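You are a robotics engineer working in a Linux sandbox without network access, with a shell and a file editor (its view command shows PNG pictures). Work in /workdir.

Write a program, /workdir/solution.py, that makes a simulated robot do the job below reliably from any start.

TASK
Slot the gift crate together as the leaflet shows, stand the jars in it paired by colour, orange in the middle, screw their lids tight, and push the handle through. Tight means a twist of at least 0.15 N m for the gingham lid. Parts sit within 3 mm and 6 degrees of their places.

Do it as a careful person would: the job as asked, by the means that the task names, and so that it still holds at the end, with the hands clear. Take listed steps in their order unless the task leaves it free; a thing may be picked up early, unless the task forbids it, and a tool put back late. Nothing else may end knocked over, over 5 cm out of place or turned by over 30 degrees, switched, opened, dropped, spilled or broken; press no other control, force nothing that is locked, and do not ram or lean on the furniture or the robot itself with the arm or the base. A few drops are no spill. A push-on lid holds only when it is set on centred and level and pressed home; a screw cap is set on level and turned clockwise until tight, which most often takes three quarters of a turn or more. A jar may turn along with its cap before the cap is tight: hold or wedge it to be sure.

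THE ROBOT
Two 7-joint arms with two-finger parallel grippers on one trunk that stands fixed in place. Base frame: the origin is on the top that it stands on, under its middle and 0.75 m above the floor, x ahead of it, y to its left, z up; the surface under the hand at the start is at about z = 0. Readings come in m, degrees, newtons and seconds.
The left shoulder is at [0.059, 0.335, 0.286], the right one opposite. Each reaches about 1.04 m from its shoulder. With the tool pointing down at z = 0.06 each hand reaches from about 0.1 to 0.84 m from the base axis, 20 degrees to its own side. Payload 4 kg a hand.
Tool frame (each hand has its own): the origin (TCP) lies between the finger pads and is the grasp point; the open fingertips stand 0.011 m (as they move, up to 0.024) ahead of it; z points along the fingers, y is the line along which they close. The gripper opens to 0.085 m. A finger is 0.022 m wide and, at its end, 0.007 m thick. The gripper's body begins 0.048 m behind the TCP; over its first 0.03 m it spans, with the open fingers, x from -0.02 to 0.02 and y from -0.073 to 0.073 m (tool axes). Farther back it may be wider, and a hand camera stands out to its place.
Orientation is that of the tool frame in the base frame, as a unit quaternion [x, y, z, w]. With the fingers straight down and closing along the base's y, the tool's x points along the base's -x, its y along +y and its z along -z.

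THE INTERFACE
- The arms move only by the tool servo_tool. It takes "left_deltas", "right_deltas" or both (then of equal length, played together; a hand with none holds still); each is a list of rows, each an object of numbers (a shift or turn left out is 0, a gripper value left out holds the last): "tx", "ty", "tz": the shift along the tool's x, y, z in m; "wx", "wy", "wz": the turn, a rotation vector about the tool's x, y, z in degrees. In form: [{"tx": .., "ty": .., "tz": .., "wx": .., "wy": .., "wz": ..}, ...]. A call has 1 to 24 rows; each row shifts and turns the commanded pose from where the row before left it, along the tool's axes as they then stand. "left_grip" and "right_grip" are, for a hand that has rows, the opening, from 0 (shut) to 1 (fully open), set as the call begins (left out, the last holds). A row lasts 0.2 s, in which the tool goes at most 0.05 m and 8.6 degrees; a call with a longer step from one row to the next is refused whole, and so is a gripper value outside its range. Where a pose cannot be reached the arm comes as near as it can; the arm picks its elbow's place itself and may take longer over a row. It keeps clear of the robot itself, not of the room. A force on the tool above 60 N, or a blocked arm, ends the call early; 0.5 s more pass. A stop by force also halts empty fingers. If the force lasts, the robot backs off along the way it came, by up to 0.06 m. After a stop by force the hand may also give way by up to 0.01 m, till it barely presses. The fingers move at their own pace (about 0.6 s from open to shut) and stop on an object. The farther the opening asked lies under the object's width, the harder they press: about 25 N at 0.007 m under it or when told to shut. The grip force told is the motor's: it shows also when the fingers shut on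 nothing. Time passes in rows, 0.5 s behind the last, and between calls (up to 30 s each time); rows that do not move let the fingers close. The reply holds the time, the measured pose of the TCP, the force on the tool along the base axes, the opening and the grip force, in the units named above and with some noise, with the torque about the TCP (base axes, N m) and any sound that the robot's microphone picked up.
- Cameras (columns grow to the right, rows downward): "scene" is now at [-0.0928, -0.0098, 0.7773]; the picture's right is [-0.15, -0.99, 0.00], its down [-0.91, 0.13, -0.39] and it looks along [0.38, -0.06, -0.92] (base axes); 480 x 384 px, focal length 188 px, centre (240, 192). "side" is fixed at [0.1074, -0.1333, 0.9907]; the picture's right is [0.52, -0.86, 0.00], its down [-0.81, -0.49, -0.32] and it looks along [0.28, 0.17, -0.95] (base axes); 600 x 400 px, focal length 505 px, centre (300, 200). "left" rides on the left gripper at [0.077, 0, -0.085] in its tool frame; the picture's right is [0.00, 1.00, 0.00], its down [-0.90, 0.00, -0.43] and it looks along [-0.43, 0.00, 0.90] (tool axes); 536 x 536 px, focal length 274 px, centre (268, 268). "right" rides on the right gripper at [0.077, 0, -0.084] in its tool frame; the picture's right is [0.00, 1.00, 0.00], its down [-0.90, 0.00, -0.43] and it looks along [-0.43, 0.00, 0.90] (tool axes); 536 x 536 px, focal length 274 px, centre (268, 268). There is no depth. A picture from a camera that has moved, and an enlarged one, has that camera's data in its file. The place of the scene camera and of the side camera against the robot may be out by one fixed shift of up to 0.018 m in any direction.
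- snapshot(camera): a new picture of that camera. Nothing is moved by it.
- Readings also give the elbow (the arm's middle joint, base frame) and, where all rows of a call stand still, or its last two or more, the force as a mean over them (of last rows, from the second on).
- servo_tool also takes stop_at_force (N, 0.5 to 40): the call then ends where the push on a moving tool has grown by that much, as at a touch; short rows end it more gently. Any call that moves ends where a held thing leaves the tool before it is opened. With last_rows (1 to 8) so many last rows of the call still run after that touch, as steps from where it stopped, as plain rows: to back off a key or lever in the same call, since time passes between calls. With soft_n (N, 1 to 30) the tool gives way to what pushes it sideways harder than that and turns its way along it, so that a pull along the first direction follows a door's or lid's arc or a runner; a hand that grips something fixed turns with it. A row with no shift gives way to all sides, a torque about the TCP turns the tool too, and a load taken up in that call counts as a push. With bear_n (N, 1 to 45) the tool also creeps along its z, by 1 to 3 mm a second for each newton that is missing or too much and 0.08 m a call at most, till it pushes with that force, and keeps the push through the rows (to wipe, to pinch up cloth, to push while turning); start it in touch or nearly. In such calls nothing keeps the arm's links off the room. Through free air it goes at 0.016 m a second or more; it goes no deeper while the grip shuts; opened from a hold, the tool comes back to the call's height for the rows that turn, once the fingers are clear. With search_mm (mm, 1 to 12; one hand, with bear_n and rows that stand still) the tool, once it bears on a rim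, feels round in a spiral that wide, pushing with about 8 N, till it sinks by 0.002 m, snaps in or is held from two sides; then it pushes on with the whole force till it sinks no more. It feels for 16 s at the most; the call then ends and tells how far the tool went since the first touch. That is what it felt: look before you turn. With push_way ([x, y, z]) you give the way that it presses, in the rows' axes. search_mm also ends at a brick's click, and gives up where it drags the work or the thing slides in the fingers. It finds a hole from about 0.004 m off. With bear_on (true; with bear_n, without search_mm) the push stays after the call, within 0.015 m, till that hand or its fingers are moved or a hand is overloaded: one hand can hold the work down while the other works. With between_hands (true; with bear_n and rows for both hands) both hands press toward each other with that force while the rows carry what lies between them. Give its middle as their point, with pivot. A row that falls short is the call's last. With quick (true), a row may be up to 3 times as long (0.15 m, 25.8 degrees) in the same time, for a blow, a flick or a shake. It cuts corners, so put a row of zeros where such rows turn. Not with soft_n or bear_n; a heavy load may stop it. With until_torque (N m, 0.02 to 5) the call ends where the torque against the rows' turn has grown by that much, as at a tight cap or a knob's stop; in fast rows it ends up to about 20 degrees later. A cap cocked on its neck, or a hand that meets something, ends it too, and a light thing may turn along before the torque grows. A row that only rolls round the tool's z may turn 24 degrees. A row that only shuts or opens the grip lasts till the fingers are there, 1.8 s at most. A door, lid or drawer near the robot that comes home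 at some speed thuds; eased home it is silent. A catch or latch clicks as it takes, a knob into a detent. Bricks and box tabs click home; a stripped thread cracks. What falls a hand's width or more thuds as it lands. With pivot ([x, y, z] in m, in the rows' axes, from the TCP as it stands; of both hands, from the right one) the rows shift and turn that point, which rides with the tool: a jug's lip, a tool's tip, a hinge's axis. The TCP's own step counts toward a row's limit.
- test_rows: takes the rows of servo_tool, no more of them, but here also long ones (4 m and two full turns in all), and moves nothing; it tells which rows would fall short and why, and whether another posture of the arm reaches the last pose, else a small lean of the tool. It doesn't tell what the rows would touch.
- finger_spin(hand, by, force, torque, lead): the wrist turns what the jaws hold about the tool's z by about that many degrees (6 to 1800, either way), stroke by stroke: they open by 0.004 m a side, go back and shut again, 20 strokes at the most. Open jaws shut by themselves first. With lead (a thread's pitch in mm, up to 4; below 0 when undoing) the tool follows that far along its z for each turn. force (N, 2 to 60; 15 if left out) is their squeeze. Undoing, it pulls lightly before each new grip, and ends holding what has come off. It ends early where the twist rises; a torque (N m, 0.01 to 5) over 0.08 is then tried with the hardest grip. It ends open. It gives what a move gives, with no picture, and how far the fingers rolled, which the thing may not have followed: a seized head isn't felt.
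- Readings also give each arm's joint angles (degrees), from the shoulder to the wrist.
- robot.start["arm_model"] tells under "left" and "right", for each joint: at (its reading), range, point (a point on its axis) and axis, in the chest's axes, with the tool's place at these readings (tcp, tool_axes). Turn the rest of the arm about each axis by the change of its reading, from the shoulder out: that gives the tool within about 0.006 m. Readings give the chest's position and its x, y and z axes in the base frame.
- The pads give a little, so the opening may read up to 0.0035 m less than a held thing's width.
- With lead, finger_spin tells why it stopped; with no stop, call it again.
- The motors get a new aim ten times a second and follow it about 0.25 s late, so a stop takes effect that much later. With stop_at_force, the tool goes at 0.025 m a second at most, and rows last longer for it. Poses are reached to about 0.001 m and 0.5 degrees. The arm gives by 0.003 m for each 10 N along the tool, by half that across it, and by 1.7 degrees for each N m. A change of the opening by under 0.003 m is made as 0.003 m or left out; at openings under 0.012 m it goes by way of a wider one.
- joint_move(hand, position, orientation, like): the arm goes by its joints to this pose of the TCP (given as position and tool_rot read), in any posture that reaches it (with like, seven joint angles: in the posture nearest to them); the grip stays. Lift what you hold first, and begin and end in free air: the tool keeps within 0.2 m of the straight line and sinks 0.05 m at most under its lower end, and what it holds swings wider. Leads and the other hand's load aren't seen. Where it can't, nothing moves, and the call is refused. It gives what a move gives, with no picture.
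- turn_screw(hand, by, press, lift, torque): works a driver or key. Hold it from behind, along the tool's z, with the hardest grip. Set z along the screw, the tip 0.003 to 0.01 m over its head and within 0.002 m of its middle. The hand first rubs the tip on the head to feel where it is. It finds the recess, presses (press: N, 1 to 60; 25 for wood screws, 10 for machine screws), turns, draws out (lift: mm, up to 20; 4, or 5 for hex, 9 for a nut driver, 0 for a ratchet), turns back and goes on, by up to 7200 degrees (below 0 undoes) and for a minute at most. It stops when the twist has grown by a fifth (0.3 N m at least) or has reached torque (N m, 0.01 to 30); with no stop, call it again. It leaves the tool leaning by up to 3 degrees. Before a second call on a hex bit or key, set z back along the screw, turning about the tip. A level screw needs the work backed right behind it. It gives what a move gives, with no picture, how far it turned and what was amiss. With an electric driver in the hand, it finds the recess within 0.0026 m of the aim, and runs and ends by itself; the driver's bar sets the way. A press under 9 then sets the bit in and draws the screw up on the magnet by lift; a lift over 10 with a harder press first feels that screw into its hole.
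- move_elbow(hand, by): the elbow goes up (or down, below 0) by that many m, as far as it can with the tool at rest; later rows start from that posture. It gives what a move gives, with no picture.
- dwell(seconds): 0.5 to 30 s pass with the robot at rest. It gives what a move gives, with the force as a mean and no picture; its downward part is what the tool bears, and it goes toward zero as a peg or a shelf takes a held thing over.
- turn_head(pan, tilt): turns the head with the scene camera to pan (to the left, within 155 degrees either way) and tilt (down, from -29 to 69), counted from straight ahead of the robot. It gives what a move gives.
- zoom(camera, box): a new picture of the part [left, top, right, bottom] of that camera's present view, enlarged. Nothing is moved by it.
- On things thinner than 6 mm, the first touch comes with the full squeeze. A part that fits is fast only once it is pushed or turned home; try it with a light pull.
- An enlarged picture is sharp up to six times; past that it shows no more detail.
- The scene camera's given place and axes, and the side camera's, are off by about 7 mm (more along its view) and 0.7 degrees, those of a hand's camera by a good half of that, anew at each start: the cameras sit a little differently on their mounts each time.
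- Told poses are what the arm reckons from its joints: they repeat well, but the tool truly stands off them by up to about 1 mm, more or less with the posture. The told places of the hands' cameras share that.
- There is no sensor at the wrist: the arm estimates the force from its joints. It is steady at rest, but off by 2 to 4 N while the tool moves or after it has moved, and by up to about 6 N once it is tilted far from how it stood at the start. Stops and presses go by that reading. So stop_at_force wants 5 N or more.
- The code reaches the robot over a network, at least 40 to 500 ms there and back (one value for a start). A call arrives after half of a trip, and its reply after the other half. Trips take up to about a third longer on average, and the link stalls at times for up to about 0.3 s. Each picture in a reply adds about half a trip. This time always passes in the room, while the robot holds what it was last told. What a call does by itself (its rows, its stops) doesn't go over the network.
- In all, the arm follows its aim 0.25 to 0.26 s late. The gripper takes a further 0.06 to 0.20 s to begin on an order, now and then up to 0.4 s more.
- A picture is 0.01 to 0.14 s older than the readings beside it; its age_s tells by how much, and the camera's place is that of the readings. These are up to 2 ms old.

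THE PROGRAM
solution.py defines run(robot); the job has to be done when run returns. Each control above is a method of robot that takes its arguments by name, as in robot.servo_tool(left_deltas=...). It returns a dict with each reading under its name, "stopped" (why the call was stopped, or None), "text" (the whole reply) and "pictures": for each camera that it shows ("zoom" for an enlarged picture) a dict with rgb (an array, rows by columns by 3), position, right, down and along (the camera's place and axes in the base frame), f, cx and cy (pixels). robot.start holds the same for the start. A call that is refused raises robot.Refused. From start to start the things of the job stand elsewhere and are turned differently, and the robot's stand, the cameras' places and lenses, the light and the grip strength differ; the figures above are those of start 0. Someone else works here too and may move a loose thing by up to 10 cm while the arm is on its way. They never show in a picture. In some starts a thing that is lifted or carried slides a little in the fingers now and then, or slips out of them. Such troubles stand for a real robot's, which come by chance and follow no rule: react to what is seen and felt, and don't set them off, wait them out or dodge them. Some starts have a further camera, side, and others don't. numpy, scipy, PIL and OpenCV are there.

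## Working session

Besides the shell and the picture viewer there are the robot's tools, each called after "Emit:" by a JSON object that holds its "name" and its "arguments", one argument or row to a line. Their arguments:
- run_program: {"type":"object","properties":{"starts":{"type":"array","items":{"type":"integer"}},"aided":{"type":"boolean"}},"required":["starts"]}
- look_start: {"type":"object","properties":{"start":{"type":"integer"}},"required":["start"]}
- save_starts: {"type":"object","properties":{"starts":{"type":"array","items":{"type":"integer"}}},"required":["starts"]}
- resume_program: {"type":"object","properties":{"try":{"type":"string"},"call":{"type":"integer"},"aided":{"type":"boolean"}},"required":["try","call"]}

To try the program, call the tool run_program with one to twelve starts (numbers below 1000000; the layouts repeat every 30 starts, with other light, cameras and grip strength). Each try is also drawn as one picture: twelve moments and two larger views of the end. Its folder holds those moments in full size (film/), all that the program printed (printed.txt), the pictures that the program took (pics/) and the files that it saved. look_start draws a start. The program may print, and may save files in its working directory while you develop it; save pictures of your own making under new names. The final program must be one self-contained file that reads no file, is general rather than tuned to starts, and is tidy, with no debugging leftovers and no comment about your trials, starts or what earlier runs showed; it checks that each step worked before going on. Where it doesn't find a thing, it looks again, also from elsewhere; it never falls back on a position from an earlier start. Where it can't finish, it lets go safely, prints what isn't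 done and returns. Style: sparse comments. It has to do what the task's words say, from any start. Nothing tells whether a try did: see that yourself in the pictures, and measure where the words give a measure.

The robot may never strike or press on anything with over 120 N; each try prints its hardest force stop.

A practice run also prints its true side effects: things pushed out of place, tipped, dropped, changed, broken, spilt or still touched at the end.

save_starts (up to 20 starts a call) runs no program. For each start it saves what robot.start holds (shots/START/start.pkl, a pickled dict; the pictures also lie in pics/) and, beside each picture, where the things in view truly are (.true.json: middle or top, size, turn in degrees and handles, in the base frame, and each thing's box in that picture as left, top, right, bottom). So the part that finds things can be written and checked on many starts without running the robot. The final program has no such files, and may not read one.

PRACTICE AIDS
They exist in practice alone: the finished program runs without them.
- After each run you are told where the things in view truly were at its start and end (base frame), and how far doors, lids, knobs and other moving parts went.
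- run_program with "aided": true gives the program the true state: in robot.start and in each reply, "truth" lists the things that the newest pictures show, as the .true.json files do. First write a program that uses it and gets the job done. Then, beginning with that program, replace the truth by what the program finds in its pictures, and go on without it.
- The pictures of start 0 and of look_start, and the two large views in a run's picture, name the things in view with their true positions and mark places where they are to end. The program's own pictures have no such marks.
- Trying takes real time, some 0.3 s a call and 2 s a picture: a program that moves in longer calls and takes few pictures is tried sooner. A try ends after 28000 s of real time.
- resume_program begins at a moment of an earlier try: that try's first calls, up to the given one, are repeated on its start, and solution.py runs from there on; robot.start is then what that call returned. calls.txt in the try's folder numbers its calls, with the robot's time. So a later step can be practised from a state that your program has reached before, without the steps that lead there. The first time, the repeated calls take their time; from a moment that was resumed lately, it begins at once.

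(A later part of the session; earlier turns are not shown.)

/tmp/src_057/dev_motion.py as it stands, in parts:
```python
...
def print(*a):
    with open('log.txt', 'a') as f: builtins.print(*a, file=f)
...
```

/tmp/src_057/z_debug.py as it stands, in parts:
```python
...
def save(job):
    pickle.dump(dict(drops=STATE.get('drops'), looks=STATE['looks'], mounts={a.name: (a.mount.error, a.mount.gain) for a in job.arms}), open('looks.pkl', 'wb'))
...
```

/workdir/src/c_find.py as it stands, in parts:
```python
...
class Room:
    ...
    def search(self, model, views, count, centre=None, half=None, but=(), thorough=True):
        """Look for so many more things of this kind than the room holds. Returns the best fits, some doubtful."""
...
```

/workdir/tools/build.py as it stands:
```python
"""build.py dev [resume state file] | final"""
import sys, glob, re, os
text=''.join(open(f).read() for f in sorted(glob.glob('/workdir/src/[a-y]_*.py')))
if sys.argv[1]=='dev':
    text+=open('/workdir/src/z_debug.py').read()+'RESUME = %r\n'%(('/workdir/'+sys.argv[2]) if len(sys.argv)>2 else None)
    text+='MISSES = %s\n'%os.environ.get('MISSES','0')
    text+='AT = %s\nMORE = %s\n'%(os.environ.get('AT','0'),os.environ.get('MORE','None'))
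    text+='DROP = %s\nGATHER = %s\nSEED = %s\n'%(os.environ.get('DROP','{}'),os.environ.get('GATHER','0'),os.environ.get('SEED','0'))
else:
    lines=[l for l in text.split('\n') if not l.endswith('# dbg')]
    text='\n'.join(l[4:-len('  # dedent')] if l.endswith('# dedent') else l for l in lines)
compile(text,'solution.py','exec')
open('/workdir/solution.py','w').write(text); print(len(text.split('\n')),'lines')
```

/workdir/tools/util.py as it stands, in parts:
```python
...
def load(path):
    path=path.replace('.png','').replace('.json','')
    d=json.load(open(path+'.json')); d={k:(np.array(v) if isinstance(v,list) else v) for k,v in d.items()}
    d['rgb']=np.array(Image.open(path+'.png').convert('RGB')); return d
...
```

View /workdir/v/m.png

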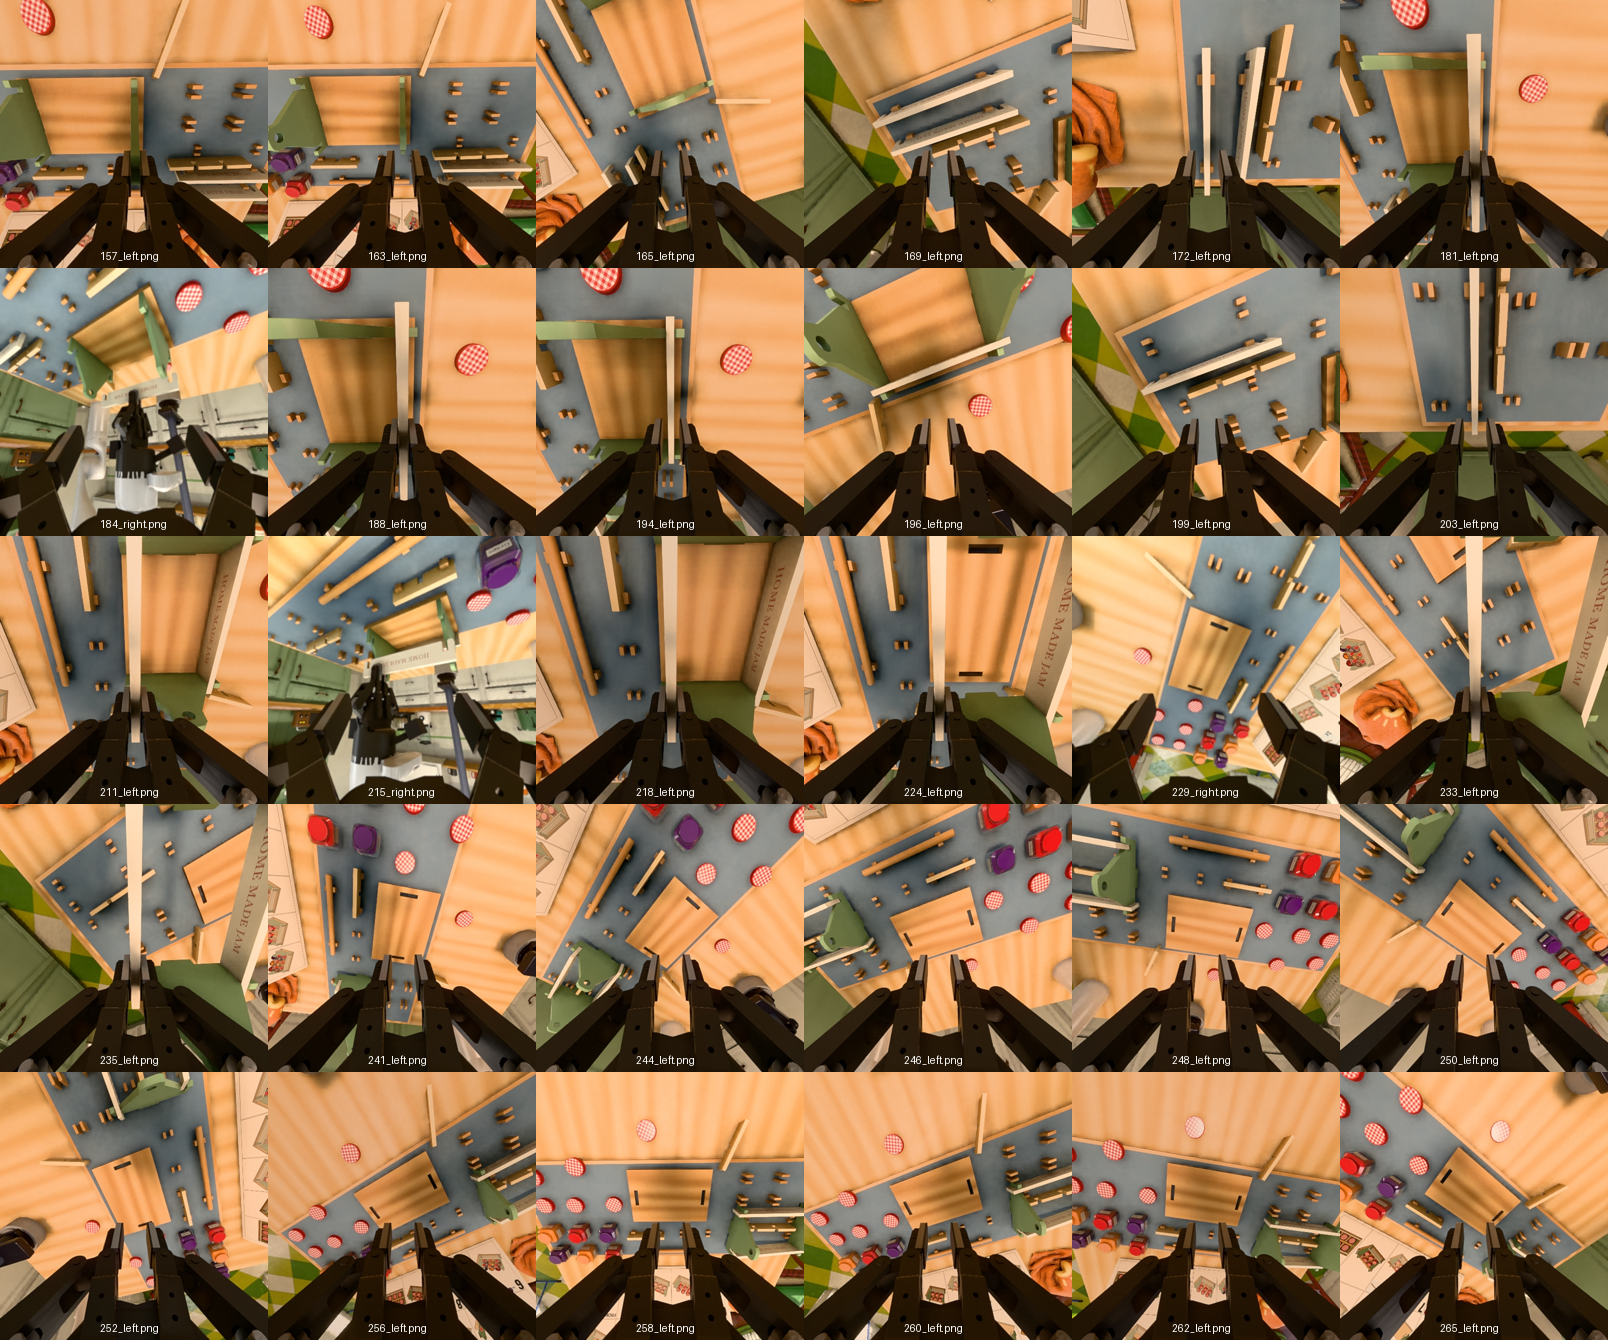

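```bash
cd /workdir && sed -n 1,135p src/f_job.py; sed -n 138,200p src/d_arm.py; cut -c1-100 runs/057_start173/calls.txt | sed -n '178,205p' | tr '\n' ';'
```

```text
# ---------------------------------------------------------------- the job

class Step:
    """A part's seat in the crate's frame and the way there: offsets in mm with a yaw, the first for looking."""

    def __init__(self, name, model, place, yaw=0, via=(), jam=None, under=None):
        self.name, self.model, self.via, self.jam, self.under = name, model, np.array(via, float), jam, under
        self.seat = pose(np.multiply(place, MM), rot('z', yaw))
        self.thing, self.done = None, False
        # For a lid: degrees turned clockwise in all, and back again since it got tight.
        self.turned, self.eased = 0.0, None


def leaflet_steps():
    cells = [(x, y, jam) for y, jam in ((56, 'cherry'), (0, 'apricot'), (-56, 'grape')) for x in (28, -28)]
    jars = [Step(jam + ' jar', JAR, (x, y, 47), 0, [(0, -y / 5, 64, 0), (0, 0, 58, 0)], jam) for x, y, jam in cells]
    return [*(Step('end', END, (0, y, 73), 0, [(0, 0, 28, 0)]) for y in (-84, 84)),
            *(Step('side', SIDE, (x, 0, 40), 90, [(0, 0, 50, 0)]) for x in (-56, 56)),
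            Step('long divider', LONG, (0, 0, 36), 90, [(0, 0, 52, 35), (0, 0, 42, 22), (0, 0, 6, 20), (0, 0, 6, 0)]),
            *(Step('short divider', SHORT, (0, y, 36), 0, [(0, 0, 50, 0)]) for y in (-28, 28)),
            *jars,
            *(Step(jam + ' lid', LID, (x, y, 73.5), 0, [(0, -y / 5, 35, 0), (0, 0, 14, 0)], under=jar)
              for (x, y, jam), jar in zip(cells, jars)),
            Step('handle', HANDLE, (0, 0, 121))]


class Lowering:
    """A hand that brings the held part over its seat, looks, and sets it in."""

    def __init__(self, job, arm, step, seat):
        self.job, self.room, self.arm, self.part, self.step, self.seat = job, job.room, arm, arm.held, step, seat

    def stance(self, x, y, z, yaw=0):
        goal = self.room.frame @ shifted(self.seat, np.array([x, y, z]) * MM, rot('z', yaw))
        return self.arm.stance_for(goal @ inverse(self.arm.in_hand))

    def above(self, rise, turn=0):
        return self.stance(*self.step.via[0] + [0, 0, rise, turn])

    def look(self, rise, turn=0, doubt=False):
        self.job.travel(self.arm, self.above(rise, turn))
        view = self.arm.look()
        doubt |= not self.job.check_grip(self.arm, view)
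        self.job.find_crate(view)
        if doubt and self.part.model is not LID:
            self.job.sight(self.arm, view)
        return view

    def press(self, *path):
        """Go along a path till the part bears. Returns how many mm too high it stops."""
        self.arm.feel(*path, force=5.5 if self.part.model is LID else 8)
        trace('lowered', (self.part.place[2] - (self.room.frame @ self.seat)[2, 3]) / MM); compare('lowered', self.part)  # dbg
        return (self.part.place[2] - (self.room.frame @ self.seat)[2, 3]) / MM

    def descend(self, x, y):
        path = [self.stance(*offset + [x, y, 0, 0]) for offset in self.step.via]
        self.arm.move(path[0], path[0], step=0.01)
        return path, self.press(*path[1:], self.stance(x, y, -2.5))

    def give_up(self, path):
        self.arm.move(*[stance for stance in path[::-1] if stance[2] > self.arm.stance[2]] or [path[0]], step=0.01)

    def set_part(self):
        """Where the part catches, look again and try beside."""
        for attempt, (x, y) in enumerate(((0, 0), (0, 0), (1.5, 0), (-1.5, 0), (0, 1.5), (0, -1.5))):
            self.look(30, doubt=attempt > 0 or self.part.model is not JAR)
            self.look(0)
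            path, high = self.descend(x, y)
            if high < (9 if self.part.model is JAR else 4):
                return
            self.give_up(path)
        raise Trouble(f'the {self.part.model.name} catches')

    def find_neck(self):
        """Measure the jar from several sides: from one, the foot of its neck can pass for the top."""
        turns = [turn for turn in (-65, 65, -125, 125) if self.job.is_free(self.arm, self.above(55, turn), 0.012)]
        views = [self.look(55, turn) for turn in (*turns[:2], 0)]
        self.look(0)
        jar = self.step.under.thing
        self.room.locate_jar(jar, views)
        compare('jar', jar)  # dbg
        self.seat[:2, 3] = jar.seat[:2, 3]

    def set_lid(self):
        """Feel for the neck from just above it. A lid that rests on the rim tips in the fingers, away from it."""
        arm, aim, lowest = self.arm, np.zeros(3), 4.5
        round_about = iter([*ring(1.6, 0, 6)[[1, 4, 2, 5, 0, 3]], *ring(3.1, 0, 8)])
        self.find_neck()
        path, high = self.descend(0, 0)
        for _ in range(14):
            seen = self.job.check_grip(arm, arm.look(free=False))
            lean = self.room.frame[:3, :3].T @ self.part.T[:3, 2] * [1, 1, 0]
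            tilt = angle_between(self.part.T[:3, 2], UP)
            if tilt < 3.5 and high < 1.5 and (seen or high < 0.9):
                return
            if tilt < 3.5 and high < lowest - 0.3:
                lowest, high = high, self.press(moved(arm.stance, -UP * (high + 2.5) * MM))
                continue
            aim, lowest = next(round_about) if tilt < 3.5 else aim - 1.6 * unit(lean), 4.5
            pair = [self.part, self.step.under.thing]
            if high > 7.5 or tilt > 16 or self.job.clearance(arm, self.stance(*aim), but=pair) < 0.3 * MM:
                break
            arm.move(moved(arm.stance, UP * (9 - high) * MM), *[self.stance(*aim + 9 * UP)] * 2, step=0.004)
            high = self.press(self.stance(*aim - 2.5 * UP))
        self.give_up(path)
        raise Trouble('the lid catches')


class Strokes:
    """A hand that turns a lid on its jar, stroke by stroke between two yaws, and follows the lid by its checks."""

    def __init__(self, room, arm, step, low, high):
        self.room, self.arm, self.step, self.lid, self.low, self.high = room, arm, step, step.thing, low, high

    def above(self, yaw, rise):
        return np.r_[self.lid.place + UP * (tip_reach(LID_WIDTH) + rise), yaw, 0, 0]

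    def rise(self, angle):
        """How the lid moves along the thread when it turns anticlockwise by an angle."""
        turned = self.step.turned
        return UP * LEAD / 360 * (min(turned, THREAD) - min(turned - angle, THREAD)) * (self.step.eased is None)

    def follow(self, expected):
        """See how far the lid has turned."""
        view, near = self.arm.look(free=False), self.room.nearby(LID, self.lid.T, [self.lid])
        angle = weave(view, self.lid.T @ pose(R=rot('z', expected)), near)
        if angle is None or not -3.5 * MM < self.arm.opening - LID_WIDTH < 2 * MM:
            raise Trouble('the lid is not between the fingers')
        went = expected + angle
        self.lid.seat = shifted(self.lid.seat, self.rise(went), rot('z', went))
        self.lid.T, self.step.turned = self.room.frame @ self.lid.seat, self.step.turned - went
        if self.step.eased is not None:
            self.step.eased += went
            heard(reply, why)  # dbg
            if why:
                part = path[first:first + 25]
                line = np.vstack([np.linspace(a, b, 20) for a, b in zip(part, part[1:])])
                misses = np.array([apart(frame_of(stance), self.tool) for stance in line]) * (1, MM)
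                nearest = line[np.argmin(np.hypot(*misses.T))]
                self.stance = nearest if "row's line" in why else self.measured(nearest[3])
                return why
        self.stance = path[-1]
        drift(self, path, options)  # dbg
        if not close_to(frame_of(self.stance), self.tool, 4.5 * MM, 2) and not self.held:
            trace('off', self.name, apart(frame_of(self.stance), self.tool))  # dbg
            self.stance = self.measured(self.stance[3])
        return None

    def move(self, *goals, **options):
        self.check(self.attempt(*goals, **options))

    def check(self, why):
        if why:
            raise Trouble(f'the {self.name} arm was stopped: {why}')
        if self.held and not self.holds():
            raise Trouble(f'the {self.held.model.name} slipped out')

    def feel(self, *goals, force=7.0):
        """Go slowly till something is touched; True if so."""
        why = self.attempt(*goals, goals[-1], step=0.005, turn=3, stop_at_force=force)
        self.check(None)
        return why is not None

    def backed(self, distance, stance=None):
        """A stance drawn back along the fingers."""
        stance = self.stance if stance is None else stance
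        return moved(stance, -facing(*stance[3:])[:, 2] * distance)

    def shut(self):
        self.move(self.stance, self.stance, opening=0)

    def let_go(self, opening):
        self.held = None
        self.move(self.stance, self.stance, opening=opening)

    def look(self, free=True):
        """Take a picture. Its camera pose also tells where the tool stands, and in free air where it was sent."""
        reply = self.robot.snapshot(camera=self.name)
        picture = reply['pictures'][self.name]
        if free:
            self.looks += 1
            change = inverse(self.tool @ self.camera) @ camera_pose(picture)
            self.camera = self.camera @ pose(change[:3, 3] / self.looks, spin(spin_of(change[:3, :3]) / self.looks))
        self.stands_at(camera_pose(picture) @ inverse(self.camera))
        if free:
            self.stance = (self.stance + self.measured(self.stance[3])) / 2
        view = View(picture, self.mount, self.tool, self.opening, [(hand(self.other.opening), self.other.tool)])
        looked(self, view, reply)  # dbg
        return view
178 356.9 s servo_tool;179 358.1 s servo_tool;180 358.9 s servo_tool;181 361.7 s servo_tool;182 361.7 s snapshot;183 362.1 s test_rows;184 367.1 s servo_tool;185 367.2 s snapshot;186 374.9 s servo_tool;187 379.7 s servo_tool;188 379.8 s snapshot;189 381.0 s servo_tool;190 383.8 s servo_tool;191 385.4 s servo_tool;192 386.6 s servo_tool;193 386.6 s snapshot;194 391.4 s servo_tool;195 392.6 s servo_tool;196 396.2 s servo_tool;197 400.4 s servo_tool;198 400.4 s snapshot;199 408.8 s servo_tool;200 411.2 s servo_tool;201 411.3 s snapshot;202 414.5 s servo_tool;203 414.6 s snapshot;204 417.1 s servo_tool;205 418.9 s servo_tool;
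```

```bash
cd /workdir && python3 - <<'EOF'
from PIL import Image, ImageDraw
fs=['211_left','215_right','218_left','224_left']
W=Image.new('RGB',(2*700,2*700))
for i,f in enumerate(fs):
    im=Image.open(f'runs/057_start173/pics/{f}.png').resize((700,700),Image.LANCZOS); W.paste(im,(i%2*700,i//2*700))
W.save('v/m.png')
import json
for f in fs: print(f, json.load(open(f'runs/057_start173/pics/{f}.json')))
EOF
sed -n '/^END = /,/^BASE = /p' src/a_geom.py
```

```text
211_left {'position': [0.3983, -0.0209, 0.2248], 'right': [-1.0, -0.0013, 0.0081], 'down': [0.0023, 0.9038, 0.4281], 'along': [-0.0079, 0.4281, -0.9037], 'f': 274.2, 'cx': 268.0, 'cy': 268.0, 'age_s': 0.03}
215_right {'position': [0.6158, -0.127, 0.2238], 'right': [-0.5012, -0.8653, 0.0014], 'down': [-0.283, 0.1655, 0.9447], 'along': [-0.8178, 0.4731, -0.3279], 'f': 274.2, 'cx': 268.0, 'cy': 268.0, 'age_s': 0.037}
218_left {'position': [0.397, -0.0205, 0.1958], 'right': [-1.0, -0.002, 0.0018], 'down': [-0.0011, 0.9022, 0.4313], 'along': [-0.0025, 0.4313, -0.9022], 'f': 274.2, 'cx': 268.0, 'cy': 268.0, 'age_s': 0.021}
224_left {'position': [0.3974, -0.022, 0.2258], 'right': [-1.0, -0.0075, -0.002], 'down': [-0.0076, 0.9011, 0.4335], 'along': [-0.0015, 0.4335, -0.9011], 'f': 274.2, 'cx': 268.0, 'cy': 268.0, 'age_s': 0.018}
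END = Plate('end', [panel(-20, 20, 0, 11, bottom=1.5), panel(-70, 70, 11, 30),
                    *both_sides(panel(60.5, 70, 30, 49, top=1.5)),
                    [(-51.5, 30), (51.5, 30), (51.5, 49), (17.3, 104), (-17.3, 104), (-51.5, 49)],
                    [(-17.3, 104), (17.3, 104), (16, 118.7), (11, 124.2), (4, 126), (-4, 126), (-11, 124.2),
                     (-16, 118.7)]],
            hole=(111, 6.5))
SIDE = Plate('side', [panel(-98, 98, 19, 38), panel(-79.5, 79.5, 0, 19, bottom=1.5),
                      *both_sides(panel(88.5, 98, 0, 19, bottom=1.5))])
LONG = Plate('long divider', [panel(-79, 79, 0, 15), panel(-23.5, 23.5, 15, 30, top=1.5),
                              *both_sides(panel(32.5, 79, 15, 30, top=1.5))])
SHORT = Plate('short divider', [panel(-51, 51, 15, 30), *both_sides(panel(4.5, 51, 0, 15, bottom=1.5))])
BASE = Plate('base', [panel(-79.5, 79.5, -70, 70), *both_sides(panel(88.5, 100, -70, 70)),
```

View /workdir/v/m.png

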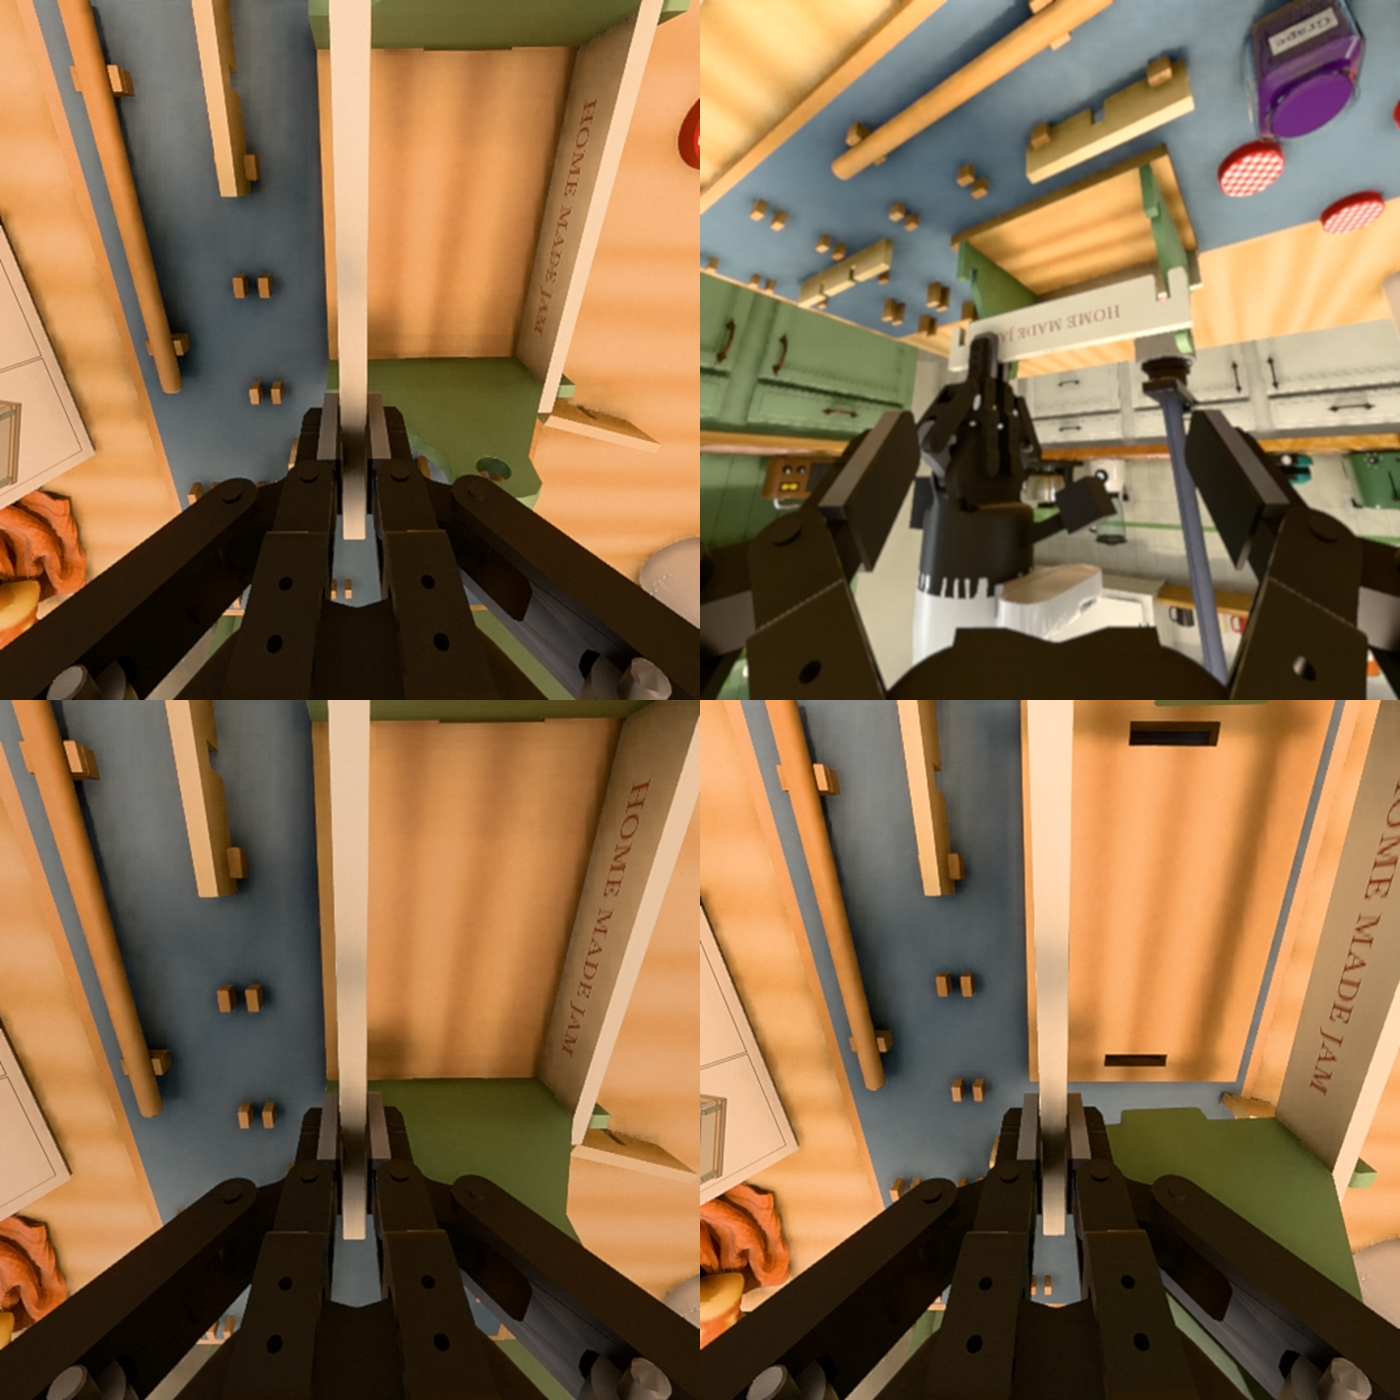

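```bash
cd /workdir && grep -h -A1 "lowered" runs/039_start*/log.txt | head -12 | cut -c1-200; python3 - <<'EOF'
import glob,re,collections
H=collections.defaultdict(list)
for f in sorted(glob.glob('runs/03[6-9]_*/log.txt')+glob.glob('runs/04[0-9]_*/log.txt')+glob.glob('runs/05*/log.txt')):
    step=None
    for l in open(f):
        m=re.search(r'step (\w+ ?\w*)|=== ?(.*)',l)
        if m: step=m.group(0)[:22]
        m=re.search(r'lowered (-?[\d.]+)\s*$',l)
        if m: H[step].append((float(m.group(1)),f.split('/')[1]))
for k,v in H.items(): print(k,len(v),sorted([x for x in v if x[0]>2.5])[::-1][:8])
EOF
python3 tools/build.py dev
```

```text
74 186 lowered 0.8922
74 186 lowered end [339.8 -84.4  73.8] y0.29 tilt 0.2
78 190 crate 0.933 [340.   -0.2  -0.1] y-0.03
--
104 241 lowered 0.2616
104 241 lowered end [340.   83.5  73.2] y-0.15 tilt 0.3
108 245 crate 0.9195 [340.1  -0.2   0.7] y-0.04
--
132 300 lowered 0.0939
132 300 lowered side [284.2  -0.   40.3] y90.02 tilt 0.2
136 304 crate 0.8176 [339.8  -0.    0.2] y0.08
--
=== step 13 cherry lid 46 [(2.554, '040_start153')]
=== step 14 cherry lid 31 []
=== step 15 apricot li 31 []
=== step 16 apricot li 54 [(4.499, '040_start146'), (4.416, '040_start146'), (4.366, '040_start146'), (4.353, '040_start146'), (4.348, '040_start146'), (4.336, '040_start146'), (4.266, '040_start146'), (4.258, '040_start146')]
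=== step 17 grape lid  30 []
=== step 18 grape lid  46 [(5.591, '040_start163'), (5.551, '040_start163'), (5.386, '040_start163'), (5.134, '040_start163'), (5.077, '040_start163'), (5.077, '040_start163'), (4.877, '040_start163'), (4.851, '040_start163')]
=== step 0 end real 27 6 []
=== step 1 end real 32 5 []
=== step 2 side real 3 26 [(5.943, '040_start148')]
=== step 3 side real 4 11 [(3.578, '040_start147'), (2.931, '050_start85')]
=== step 4 long divide 42 [(51.68, '050_start70'), (50.51, '050_start70'), (50.48, '050_start70'), (50.43, '050_start70'), (50.16, '050_start70'), (49.77, '050_start70')]
=== step 5 short divid 38 [(14.3, '041_start126'), (12.76, '040_start146')]
=== step 6 short divid 37 [(26.33, '040_start163')]
=== step 7 cherry jar  36 []
=== step 8 cherry jar  36 [(3.705, '040_start148'), (3.492, '040_start149'), (2.705, '040_start162')]
=== step 9 apricot jar 36 [(3.405, '050_start70')]
=== step 10 apricot ja 35 [(3.744, '041_start122'), (3.224, '040_start147')]
=== step 11 grape jar  89 [(72.71, '042_start122'), (72.3, '042_start122'), (69.33, '042_start122'), (69.29, '042_start122'), (69.25, '042_start122'), (69.21, '042_start122'), (69.05, '042_start122'), (69.02, '042_start122')]
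=== step 12 grape jar  29 [(2.704, '040_start151')]
=== step 0 end real 28 3 []
=== step 3 side real 3 20 [(3.801, '039_start140'), (3.43, '040_start146')]
=== step 0 end real 25 4 []
=== step 1 end real 36 1 []
=== step 1 end real 40 1 []
=== step 2 side real 4 4 []
=== step 3 side real 5 3 []
=== step 0 end real 24 5 []
=== step 1 end real 28 1 []
=== step 0 end real 26 8 []
=== step 1 end real 31 5 []
=== step 1 end real 29 4 []
=== step 1 end real 30 8 []
=== step 0 end real 23 4 [(12.29, '040_start145')]
=== step 0 end real 29 1 []
=== step 1 end real 33 2 []
=== step 0 end real 19 1 []
=== step 1 end real 24 2 []
=== step 2 side real 2 6 []
=== step 0 end real 16 5 []
=== step 0 end real 17 3 [(11.31, '041_start122')]
=== step 1 end real 22 2 []
=== step 1 end real 21 2 []
=== step 1 end real 44 1 []
=== step 2 side real 1 2 []
=== step 3 side real 1 2 []
=== step 3 side real 2 2 []
=== step 0 end real 49 1 []
=== step 1 end real 51 1 []
=== step 0 end real 58 1 []
=== step 1 end real 18 1 []
=== step 1 end real 70 1 []
=== step 0 end real 20 2 []
=== step 1 end real 26 2 []
=== step 1 end real 53 1 []
=== step 2 side real 5 1 []
2971 lines
```

Emit:
{"name": "run_program", "arguments": {
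  "starts": [173]
}}

```text
start 173: the program ran to its end; ended at 1799 s after 1039 calls; force stops 0; side effects: none; picture: runs/058_start173/film.png
truly, at the start (base frame, m): crate end middle [0.348, 0.22, 0.072], turned -90.0 degrees; crate side middle [0.515, 0.27, 0.028], turned -90.0 degrees; short divider middle [0.224, 0.134, 0.021], turned 159.0 degrees; crate end middle [0.292, 0.22, 0.072], turned -90.0 degrees; crate side middle [0.463, 0.27, 0.028], turned -90.0 degrees; short divider middle [0.455, -0.07, 0.024], turned -90.0 degrees; long divider middle [0.434, 0.232, 0.024], turned -88.0 degrees; little cherry jam jar middle [0.513, -0.17, 0.035], turned -90.0 degrees; little cherry jam jar middle [0.437, -0.25, 0.035], turned -90.0 degrees; little apricot jam jar middle [0.513, -0.25, 0.035], turned -90.0 degrees; little apricot jam jar middle [0.437, -0.33, 0.035], turned -90.0 degrees; little grape jam jar middle [0.513, -0.33, 0.035], turned -90.0 degrees; little grape jam jar middle [0.437, -0.17, 0.035], turned -90.0 degrees; crate handle middle [0.515, 0.0, 0.023], turned 0.0 degrees; gingham lid middle [0.36, -0.148, 0.015], turned 148.0 degrees; gingham lid middle [0.191, -0.05, 0.006], turned -26.0 degrees
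truly, at the end (base frame, m): crate end middle [0.339, -0.086, 0.073], turned -1.0 degrees; crate side middle [0.284, 0.0, 0.04], turned -91.0 degrees; short divider middle [0.341, 0.028, 0.036], turned 180.0 degrees; crate end middle [0.341, 0.084, 0.073], turned 179.0 degrees; crate side middle [0.396, -0.001, 0.04], turned -91.0 degrees; short divider middle [0.341, -0.028, 0.036], turned 178.0 degrees; long divider middle [0.341, 0.0, 0.036], turned -90.0 degrees; little cherry jam jar middle [0.312, 0.057, 0.047], turned 0.0 degrees; little cherry jam jar middle [0.37, 0.056, 0.047], turned -88.0 degrees; little apricot jam jar middle [0.313, 0.002, 0.047], turned -1.0 degrees; little apricot jam jar middle [0.369, 0.002, 0.047], turned -88.0 degrees; little grape jam jar middle [0.369, -0.056, 0.047], turned -1.0 degrees; little grape jam jar middle [0.312, -0.055, 0.047], turned -89.0 degrees; crate handle middle [0.34, 0.0, 0.12], turned -55.0 degrees; gingham lid middle [0.312, -0.055, 0.071], turned 2.0 degrees; gingham lid middle [0.37, 0.056, 0.071], turned -179.0 degrees
apricot jar: the jar was not gripped
The crate is packed.
```

```bash
cd /workdir; sed -n '/=== step 2 /,/=== step 4 /p' runs/058_start173/log.txt | cut -c1-210; sed -n '/=== step 2 /,/=== step 3 /p' runs/040_start148/log.txt | cut -c1-210 | tail -22; sed -n 1,48p src/e_plan.py
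```

```text
112 212 === step 2 side real 148
112 212 plan direct side 1.712e-06 left [ 0.5152  0.2713  0.0497 90.2057  0.     -0.    ] 0.022
115 217 seen side [514.9 270.5  28. ] y90.22 tilt 0.0
115 217 plan direct side 1.712e-06 left [ 0.5149  0.2705  0.0497 90.2239  0.      0.    ] 0.022
118 220 seen side [514.9 270.4  28. ] y90.21 tilt 0.0
118 220 plan direct side 1.712e-06 left [ 0.5149  0.2704  0.0497 90.2135  0.      0.    ] 0.022
122 226 grip side 0.0082 0.008
126 233 held before side [283.7   1.  120.1] y90.23 tilt 0.1
126 233 held 0.85 side [283.5   0.9 120.1] y90.41 tilt 0.2
126 233 crate 0.9043 [340.4   1.    1.2] y0.24
127 233 side vantage [   0.4339   -0.0856    0.2539 -210.       20.5      35.507 ]
129 238 crate 0.8103 [339.7   1.1   0.3] y0.07
129 238 sighted 0.85 side [283.4   1.2 119.8] y90.41 tilt 0.4
132 250 held before side [284.5   0.9  89.2] y89.94 tilt 0.2
132 250 held 0.85 side [284.5   0.5  89.4] y89.97 tilt 0.5
132 250 crate 0.8785 [340.6   0.8   0.5] y0.24
134 254 lowered -0.1004
134 254 lowered side [284.7   0.3  40. ] y90.35 tilt 0.1
138 257 crate 0.8822 [340.3   0.9   0.7] y0.31
140 260 crate 0.8737 [340.8   0.9   0.9] y0.33
140 260 placed 0.88 side [284.8   0.1  40. ] y90.44 tilt 0.0
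140 260 === step 3 side real 187
140 260 plan direct side 4.451 left [ 0.4624  0.3262  0.0497 90.2629  0.      0.    ] 0.022
143 266 seen side [462.8 270.6  28. ] y90.22 tilt 0.0
143 266 plan direct side 4.405 left [ 0.4625  0.3266  0.0497 90.2184  0.      0.    ] 0.022
146 270 seen side [462.8 270.5  28. ] y90.21 tilt 0.0
146 270 plan direct side 4.438 left [ 0.4626  0.3265  0.0497 90.2106  0.      0.    ] 0.022
150 276 grip side 0.0082 0.008
154 281 held before side [396.7   0.5 119.6] y90.20 tilt 0.1
154 281 held 0.84 side [396.6   0.1 119.4] y90.42 tilt 0.7
154 281 crate 0.9041 [341.    0.6   0.6] y0.44
155 281 side vantage [   0.5164   -0.0686    0.2194 -210.       22.5      38.9711]
157 286 crate 0.8245 [340.5   0.6   0.5] y0.21
157 286 sighted 0.86 side [396.6   1.  118.8] y90.41 tilt 0.3
160 298 held before side [396.3   1.8  90.1] y90.39 tilt 0.3
160 298 held 0.83 side [396.4   1.6  90.2] y90.44 tilt 0.5
160 298 crate 0.9027 [340.6   0.5   0.3] y0.34
162 302 lowered -0.8712
162 302 lowered side [396.6   1.   39. ] y90.37 tilt 0.2
166 305 crate 0.8542 [340.4   0.8  -0.2] y0.31
168 308 crate 0.9216 [341.    0.1   0.5] y0.31
168 308 placed 0.89 side [397.   0.  40.] y90.32 tilt 0.0
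168 308 === step 4 long divider real 225
129 282 sighted 0.90 side [282.9  -0.9 120.6] y89.48 tilt 0.5
132 294 held before side [282.9  -0.1  89.8] y89.94 tilt 0.2
132 294 held 0.84 side [283.    0.5  87.4] y89.90 tilt 1.4
132 294 crate 0.8468 [339.1  -0.8  -0.1] y-0.33
134 299   .. stopped in row 11 (left hand): the force on the tool changed by as much as was asked; the commanded   
134 299 lowered 5.943
134 299 lowered side [283.8  -0.3  46. ] y89.48 tilt 0.3
137 302 held before side [282.9  -0.2 120.2] y89.48 tilt 0.3
137 302 held 0.85 side [282.9   0.2 117.6] y89.50 tilt 1.1
137 302 crate 0.8824 [339.1  -0.9  -0.1] y-0.28
138 302 side vantage [   0.4333   -0.087     0.2538 -210.       20.5      35.507 ]
140 309 crate 0.9009 [341.3  -0.8   0.2] y-0.25
140 309 sighted 0.88 side [282.7  -0.6 114.5] y89.56 tilt 0.5
143 320 held before side [283.2  -0.2  90.1] y89.55 tilt 0.1
143 320 held 0.82 side [283.3   0.1  90.4] y89.45 tilt 0.1
143 320 crate 0.8748 [339.4  -0.7  -0.1] y-0.28
145 325 lowered 0.1046
145 325 lowered side [284.2  -1.2  40.3] y89.89 tilt 0.1
149 330 crate 0.8653 [339.3  -0.7  -0.2] y-0.23
151 334 crate 0.8284 [339.2  -0.4   0.1] y-0.34
151 334 placed 0.87 side [283.8  -0.9  40. ] y89.81 tilt 0.0
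151 334 === step 3 side real 420


# ---------------------------------------------------------------- grasps

class Grasp:
    """The tool's pose G in a thing's frame, the width held and the openings. A final grasp can seat the thing."""

    def __init__(self, G, width, play, cost, final):
        self.G, self.width, self.cost, self.final = G, width, cost, final
        self.entry, self.release = width + play, max(width + min(play, 6 * MM), 0.016)
        self.widest = width + 2 * MM if final else self.entry - 2 * MM


def pinches(point, closing, approach, width, play, cost, leans=(0,), final=True):
    """Grasps whose fingertips reach a point; when they lean, their leading corner does. Sizes in mm."""
    for lean in leans:
        z = spin(np.multiply(closing, np.radians(lean))) @ approach
        for y in (np.array(closing), np.negative(closing)):
            x = np.cross(y, z)
            origin = np.multiply(point, MM) - z * tip_reach(width * MM) - x * 0.011 * np.sign(round(x @ approach, 6))
            yield Grasp(pose(origin, np.c_[x, y, z]), width * MM, play * MM, cost + (lean / 20) ** 2, final)


def plate_grasps(plate):
    half, top = plate.length / 2 / MM, plate.height / 2 / MM
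    depth = min(26, 2 * top - 16)
    for x in np.arange(-(half // 7) + 2, half // 7 - 1) * 7:
        for way in (1, -1):
            pad = np.array([(x + a, 0, way * (top - b)) for a in range(-10, 11, 2)
                            for b in np.linspace(1, depth, 7)]) * MM
            cover = np.mean(plate.distance(pad) < 0)
            if cover > 0.55:
                cost = (x / 30) ** 2 + 6 * (1 - cover)
                yield from pinches((x, 0, way * (top - depth)), (0, 1, 0), (0, 0, -way), 8, 14, cost,
                                   (0, -12, 12, -24, 24))
                yield from pinches((x, 0, way * (top - depth)), (0, 1, 0), (0, 0, -way), 8, 8, cost + 4)
            if top < 35 and abs(x) < 50:
                for play, cost in ((12, 0), (6, 3)):
                    yield from pinches((x, -2.3 * way, 0), (0, 0, 1), (0, -way, 0), 2 * top, play, cost + (x / 40) ** 2,
                                       (0, -20, 20, -35, 35))
    for way in (1, -1):
        if plate is END:
            yield from pinches((0, -2.3 * way, -63.5), (1, 0, 0), (0, -way, 0), 40, 12, 4, (0,))
            for x in (-65, 65):
                yield from pinches((x, -2.3 * way, -33), (0, 0, 1), (0, -way, 0), 38, 10, 2, (0, 20 * way * np.sign(x)))
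        for x, z, width in {SHORT: [(27.75, -1, 46.5), (-27.75, -1, 46.5)],
                            LONG: [(55.75, 1, 46.5), (-55.75, 1, 46.5), (0, 1, 47)]}.get(plate, ()):
            yield from pinches((x, -0.8 * way, z * 8.7), (1, 0, 0), (0, -way, 0), width, 2.6, 12, (35 * way * z,))
```

```bash
cd /workdir && cat src/z_debug.py | sed -n 1,200p | cut -c1-170 | sed -n '60,200p'; cat tools/build.py; sed -n '/def clearance/,/def route/p' src/f_job.py | head -40; sed -n '/def hover/,/def lift/p' src/f_job.py; sed -n 560,584p src/f_job.py
```

```text
            if seat is None: t = Thing(MODELS[name], T, score); t.jam = jam; loose.append(t)
        ref = look['tool'][:3, 3]
        gone = drop and min((t for t in loose if t.model.name == drop['name'] and t.jam == drop['jam']), key=lambda t: np.linalg.norm(t.place - ref))
        r.things = [t for t in r.things if t.seat is not None] + [t for t in loose if t is not gone]
        for t in r.things:
            if t.seat is not None: t.T = r.frame @ t.seat
        for a in job.arms: a.stance = a.measured(heading(a.tool[:3, 3] - a.shoulder) + a.side * (160 - a.joints[6])); a.asked = 0 if a.opening < 0.004 else a.opening
        for t in loose: t.misses = MISSES * (angle_between(t.T[:3, 2], UP) > 30 and t.model is not HANDLE)
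        if drop: job.lost = drop['T'][:3, 3]; job.dropped = drop['T']; job.rise()
    return True
def finish(job):
    save(job); trace('=== end real %.0f' % (time.time() - STATE['t0']), 'cpu %.0f' % time.process_time(), 'MB', resource.getrusage(resource.RUSAGE_SELF).ru_maxrss // 1024
def dropping(robot, k):
    """Test aid: open the fingers in mid carry now and then."""
    arm = next((a for a in STATE['job'].arms if a.held and a.name + '_deltas' in k), None) if STATE['job'] else None
    if arm is None or 'stop_at_force' in k or arm.name + '_grip' in k or arm.other.held: return None
    rng = STATE.setdefault('rng', np.random.default_rng(int(abs(robot.start['left_position'][0]) * 1e4) + SEED))
    if STATE.get('carry') is not arm.grasp or STATE.get('carried') is not arm.held or STATE.get('tries') != arm.held.tries:
        STATE['carry'], STATE['carried'], STATE['tries'] = arm.grasp, arm.held, arm.held.tries
        chance = DROP.get(arm.held.model.name, 0) * STATE.get('armed', 1) * (STATE.get('dropped', 0) < 1)
        STATE['left'] = (rng.integers(3, 6) if rng.random() < 0.25 else rng.integers(6, 26)) if rng.random() < chance else 1e9
    rows = k[arm.name + '_deltas']
    if STATE['left'] > len(rows):
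        STATE['left'] -= len(rows); return None
    n, key = max(int(STATE['left']), 1), arm.name + '_deltas'
    STATE['left'] = 1e9; STATE['calls'] += 3; STATE['dropped'] = STATE.get('dropped', 0) + 1
    lean = rng.normal(0, 3, 2) * (n > 2 or arm.held.place[2] > 0.09) * (not STATE['job'].room.threaded(arm.held))
    reply = robot.servo_tool(**{key: rows[:n] + [dict(wx=float(np.clip(lean[0], -5, 5)), wy=float(np.clip(lean[1], -5, 5)))] * (3 if n < 22 else 0)})
    arm.read(reply); trace('DROPPING', arm.held.model.name, arm.held.T, 'tilt %.0f' % angle_between(arm.held.T[:3, 2], UP))
    STATE.setdefault('drops', []).append(dict(call=STATE['calls'], name=arm.held.model.name, jam=arm.held.jam, T=arm.held.T))
    robot.servo_tool(**{key: (rows[n:n + 2] + [{}] * 4)[:4], arm.name + '_grip': float(min((arm.opening + 0.007) / 0.085, 1))})
    reply = dict(robot.servo_tool(**{key: [{}] * 2, arm.name + '_grip': 0.0 if not STATE['job'].room.threaded(arm.held) else 0.3}))
    reply['stopped'] = 'the held thing left the tool (forced)'
    return reply
def gather(job):
    restore(job); job.get_bearings(); STATE['armed'] = 0
    built = [7, 7, 4, 2, 7, 0][int(abs(job.robot.start['left_position'][0]) * 1e4) % 6]
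    order = job.steps[:built] + job.steps[built:7] + [job.steps[k] for k in (19, 7, 13, 9, 14, 11, 15, 8, 16, 10, 17)][:11 if built == 7 else 5]
    for k, step in enumerate(order):
        checkpoint(job, step); STATE['dropped'] = 0
        if k < built:
            job.carry_out(step); continue
        STATE['armed'] = 1
        try:
            arm = job.fetch(step, 0)
            for _ in range(3):
                job.travel(arm, arm.stance_for(pose([*(job.room.frame @ step.seat)[:2, 3], 0.2], arm.tool[:3, :3])))
                job.travel(arm, arm.park)
        except (Trouble, job.robot.Refused) as trouble:
            trace('TROUBLE', trouble); job.rise()
        if job.lost is not None:
            place, job.lost = job.lost, None
            try: job.look_about(place, 0, slanted=True)
            except Trouble as trouble: trace('TROUBLE', trouble); job.rise()
    checkpoint(job, None)
class Spy:
    def __init__(self, robot):
        self.robot, self.start, self.Refused = robot, dict(robot.start), robot.Refused
        if RESUME: self.start['pictures'] = pickle.load(open('/workdir/shots/0/start.pkl', 'rb'))['pictures']
    def __getattr__(self, name):
        def call(**k):
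            reply = dropping(self.robot, k) if name == 'servo_tool' and DROP else None
            if reply is None:
                STATE['calls'] += 1
                reply = getattr(self.robot, name)(**k)
            STATE['truth'] = reply.get('truth') or STATE['truth']; STATE['t'] = reply.get('time_s', STATE['t'])
            return reply
        return call
plain_run = run
def run(robot):
    if GATHER: Job.work = gather
    try:
        plain_run(Spy(robot))
    except Exception:
        import traceback; trace(traceback.format_exc()); save(STATE['job']); raise
"""build.py dev [resume state file] | final"""
import sys, glob, re, os
text=''.join(open(f).read() for f in sorted(glob.glob('/workdir/src/[a-y]_*.py')))
if sys.argv[1]=='dev':
    text+=open('/workdir/src/z_debug.py').read()+'RESUME = %r\n'%(('/workdir/'+sys.argv[2]) if len(sys.argv)>2 else None)
    text+='MISSES = %s\n'%os.environ.get('MISSES','0')
    text+='AT = %s\nMORE = %s\n'%(os.environ.get('AT','0'),os.environ.get('MORE','None'))
    text+='DROP = %s\nGATHER = %s\nSEED = %s\n'%(os.environ.get('DROP','{}'),os.environ.get('GATHER','0'),os.environ.get('SEED','0'))
else:
    lines=[l for l in text.split('\n') if not l.endswith('# dbg')]
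    text='\n'.join(l[4:-len('  # dedent')] if l.endswith('# dedent') else l for l in lines)
compile(text,'solution.py','exec')
open('/workdir/solution.py','w').write(text); print(len(text.split('\n')),'lines')
    def clearance(self, arm, stance, opening=None, but=()):
        tool = frame_of(stance)
        moving = [(hand(arm.opening if opening is None else opening), tool)]
        moving += [(arm.held.model, tool @ arm.in_hand)] if arm.held and arm.held not in but else []
        around = self.room.others(arm.held, *but) + [(thing.model, thing.T) for thing in self.room.fixtures]
        around.append((hand(arm.other.opening), arm.other.tool))
        return min(gap(*one, *other, 0.02) for one in moving for other in around)

    def travel(self, arm, goal, opening=None):
        """Go to a stance, by way of the parking place if the arm has to be unwound."""
        self.make_way(arm, goal)
        why = None if arm.wound_up(goal) else arm.attempt(*self.route(arm, goal, opening), opening=opening)
        if arm.wound_up(arm.park if why == 'out of reach' else goal):
            arm.attempt(*self.route(arm, arm.park, opening), opening=opening)
            arm.unwind()
            why = arm.attempt(*self.route(arm, goal, opening))
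        if why == 'out of reach':
            arm.raise_elbow()
            why = arm.attempt(*self.route(arm, goal, opening))
        arm.check(why)

    def make_way(self, arm, goal):
        """Lift the other hand from its parking place if this arm's wrist is to cross over to that side."""
        if arm.side * (arm.shoulder + arm.wrist(goal))[1] < -0.15 and arm.other.parked() and arm.other.stance[2] < 0.4:
            arm.other.attempt(arm.other.aloft, arm.other.aloft)

    def route(self, arm, goal, opening):
    def hover(self, arm, goal, opening, way=None):
        """The nearest free stance from which the hand can go straight to the goal, as a rule along its fingers."""
        stances = [arm.backed(distance, goal) if way is None else moved(goal, way * distance)
                   for distance in np.arange(0.06, 0.2, 0.015)]
        return next((stance for stance in stances if self.clearance(arm, stance, opening) > 0.012), stances[-1])

    def lift(self, arm):

    def plan(self, step, thing, views=(), before=None):
        for _ in range(6):
            planner = Planner(self.room, thing, self.goals(step), views, self.failures, before)
            choice = planner.choose(self.arms) if thing.misses < 2 else None
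            if choice is None:
                self.lost, misses, thing.misses = thing.place, thing.misses, 1
                if misses:
                    self.dislodge(planner)
                break
            arm, grasp = choice
            self.park(arm.other)
            goal = arm.stance_for(thing.T @ grasp.G)
            hover = self.hover(arm, goal, grasp.entry)
            self.make_way(arm, hover)
            if arm.can_follow([*self.route(arm, hover, grasp.entry), goal]):
                return arm, grasp, hover
            self.failures.append((arm, frame_of(goal)))
        raise Trouble(f'the {step.name} is out of reach')

    def dislodge(self, planner):
        """Push a thing that no grasp fits, so that it comes to lie another way."""
        arm, tool, way = planner.pushing(self.arms) or (None,) * 3
        if arm:
            start = arm.stance_for(tool)
```

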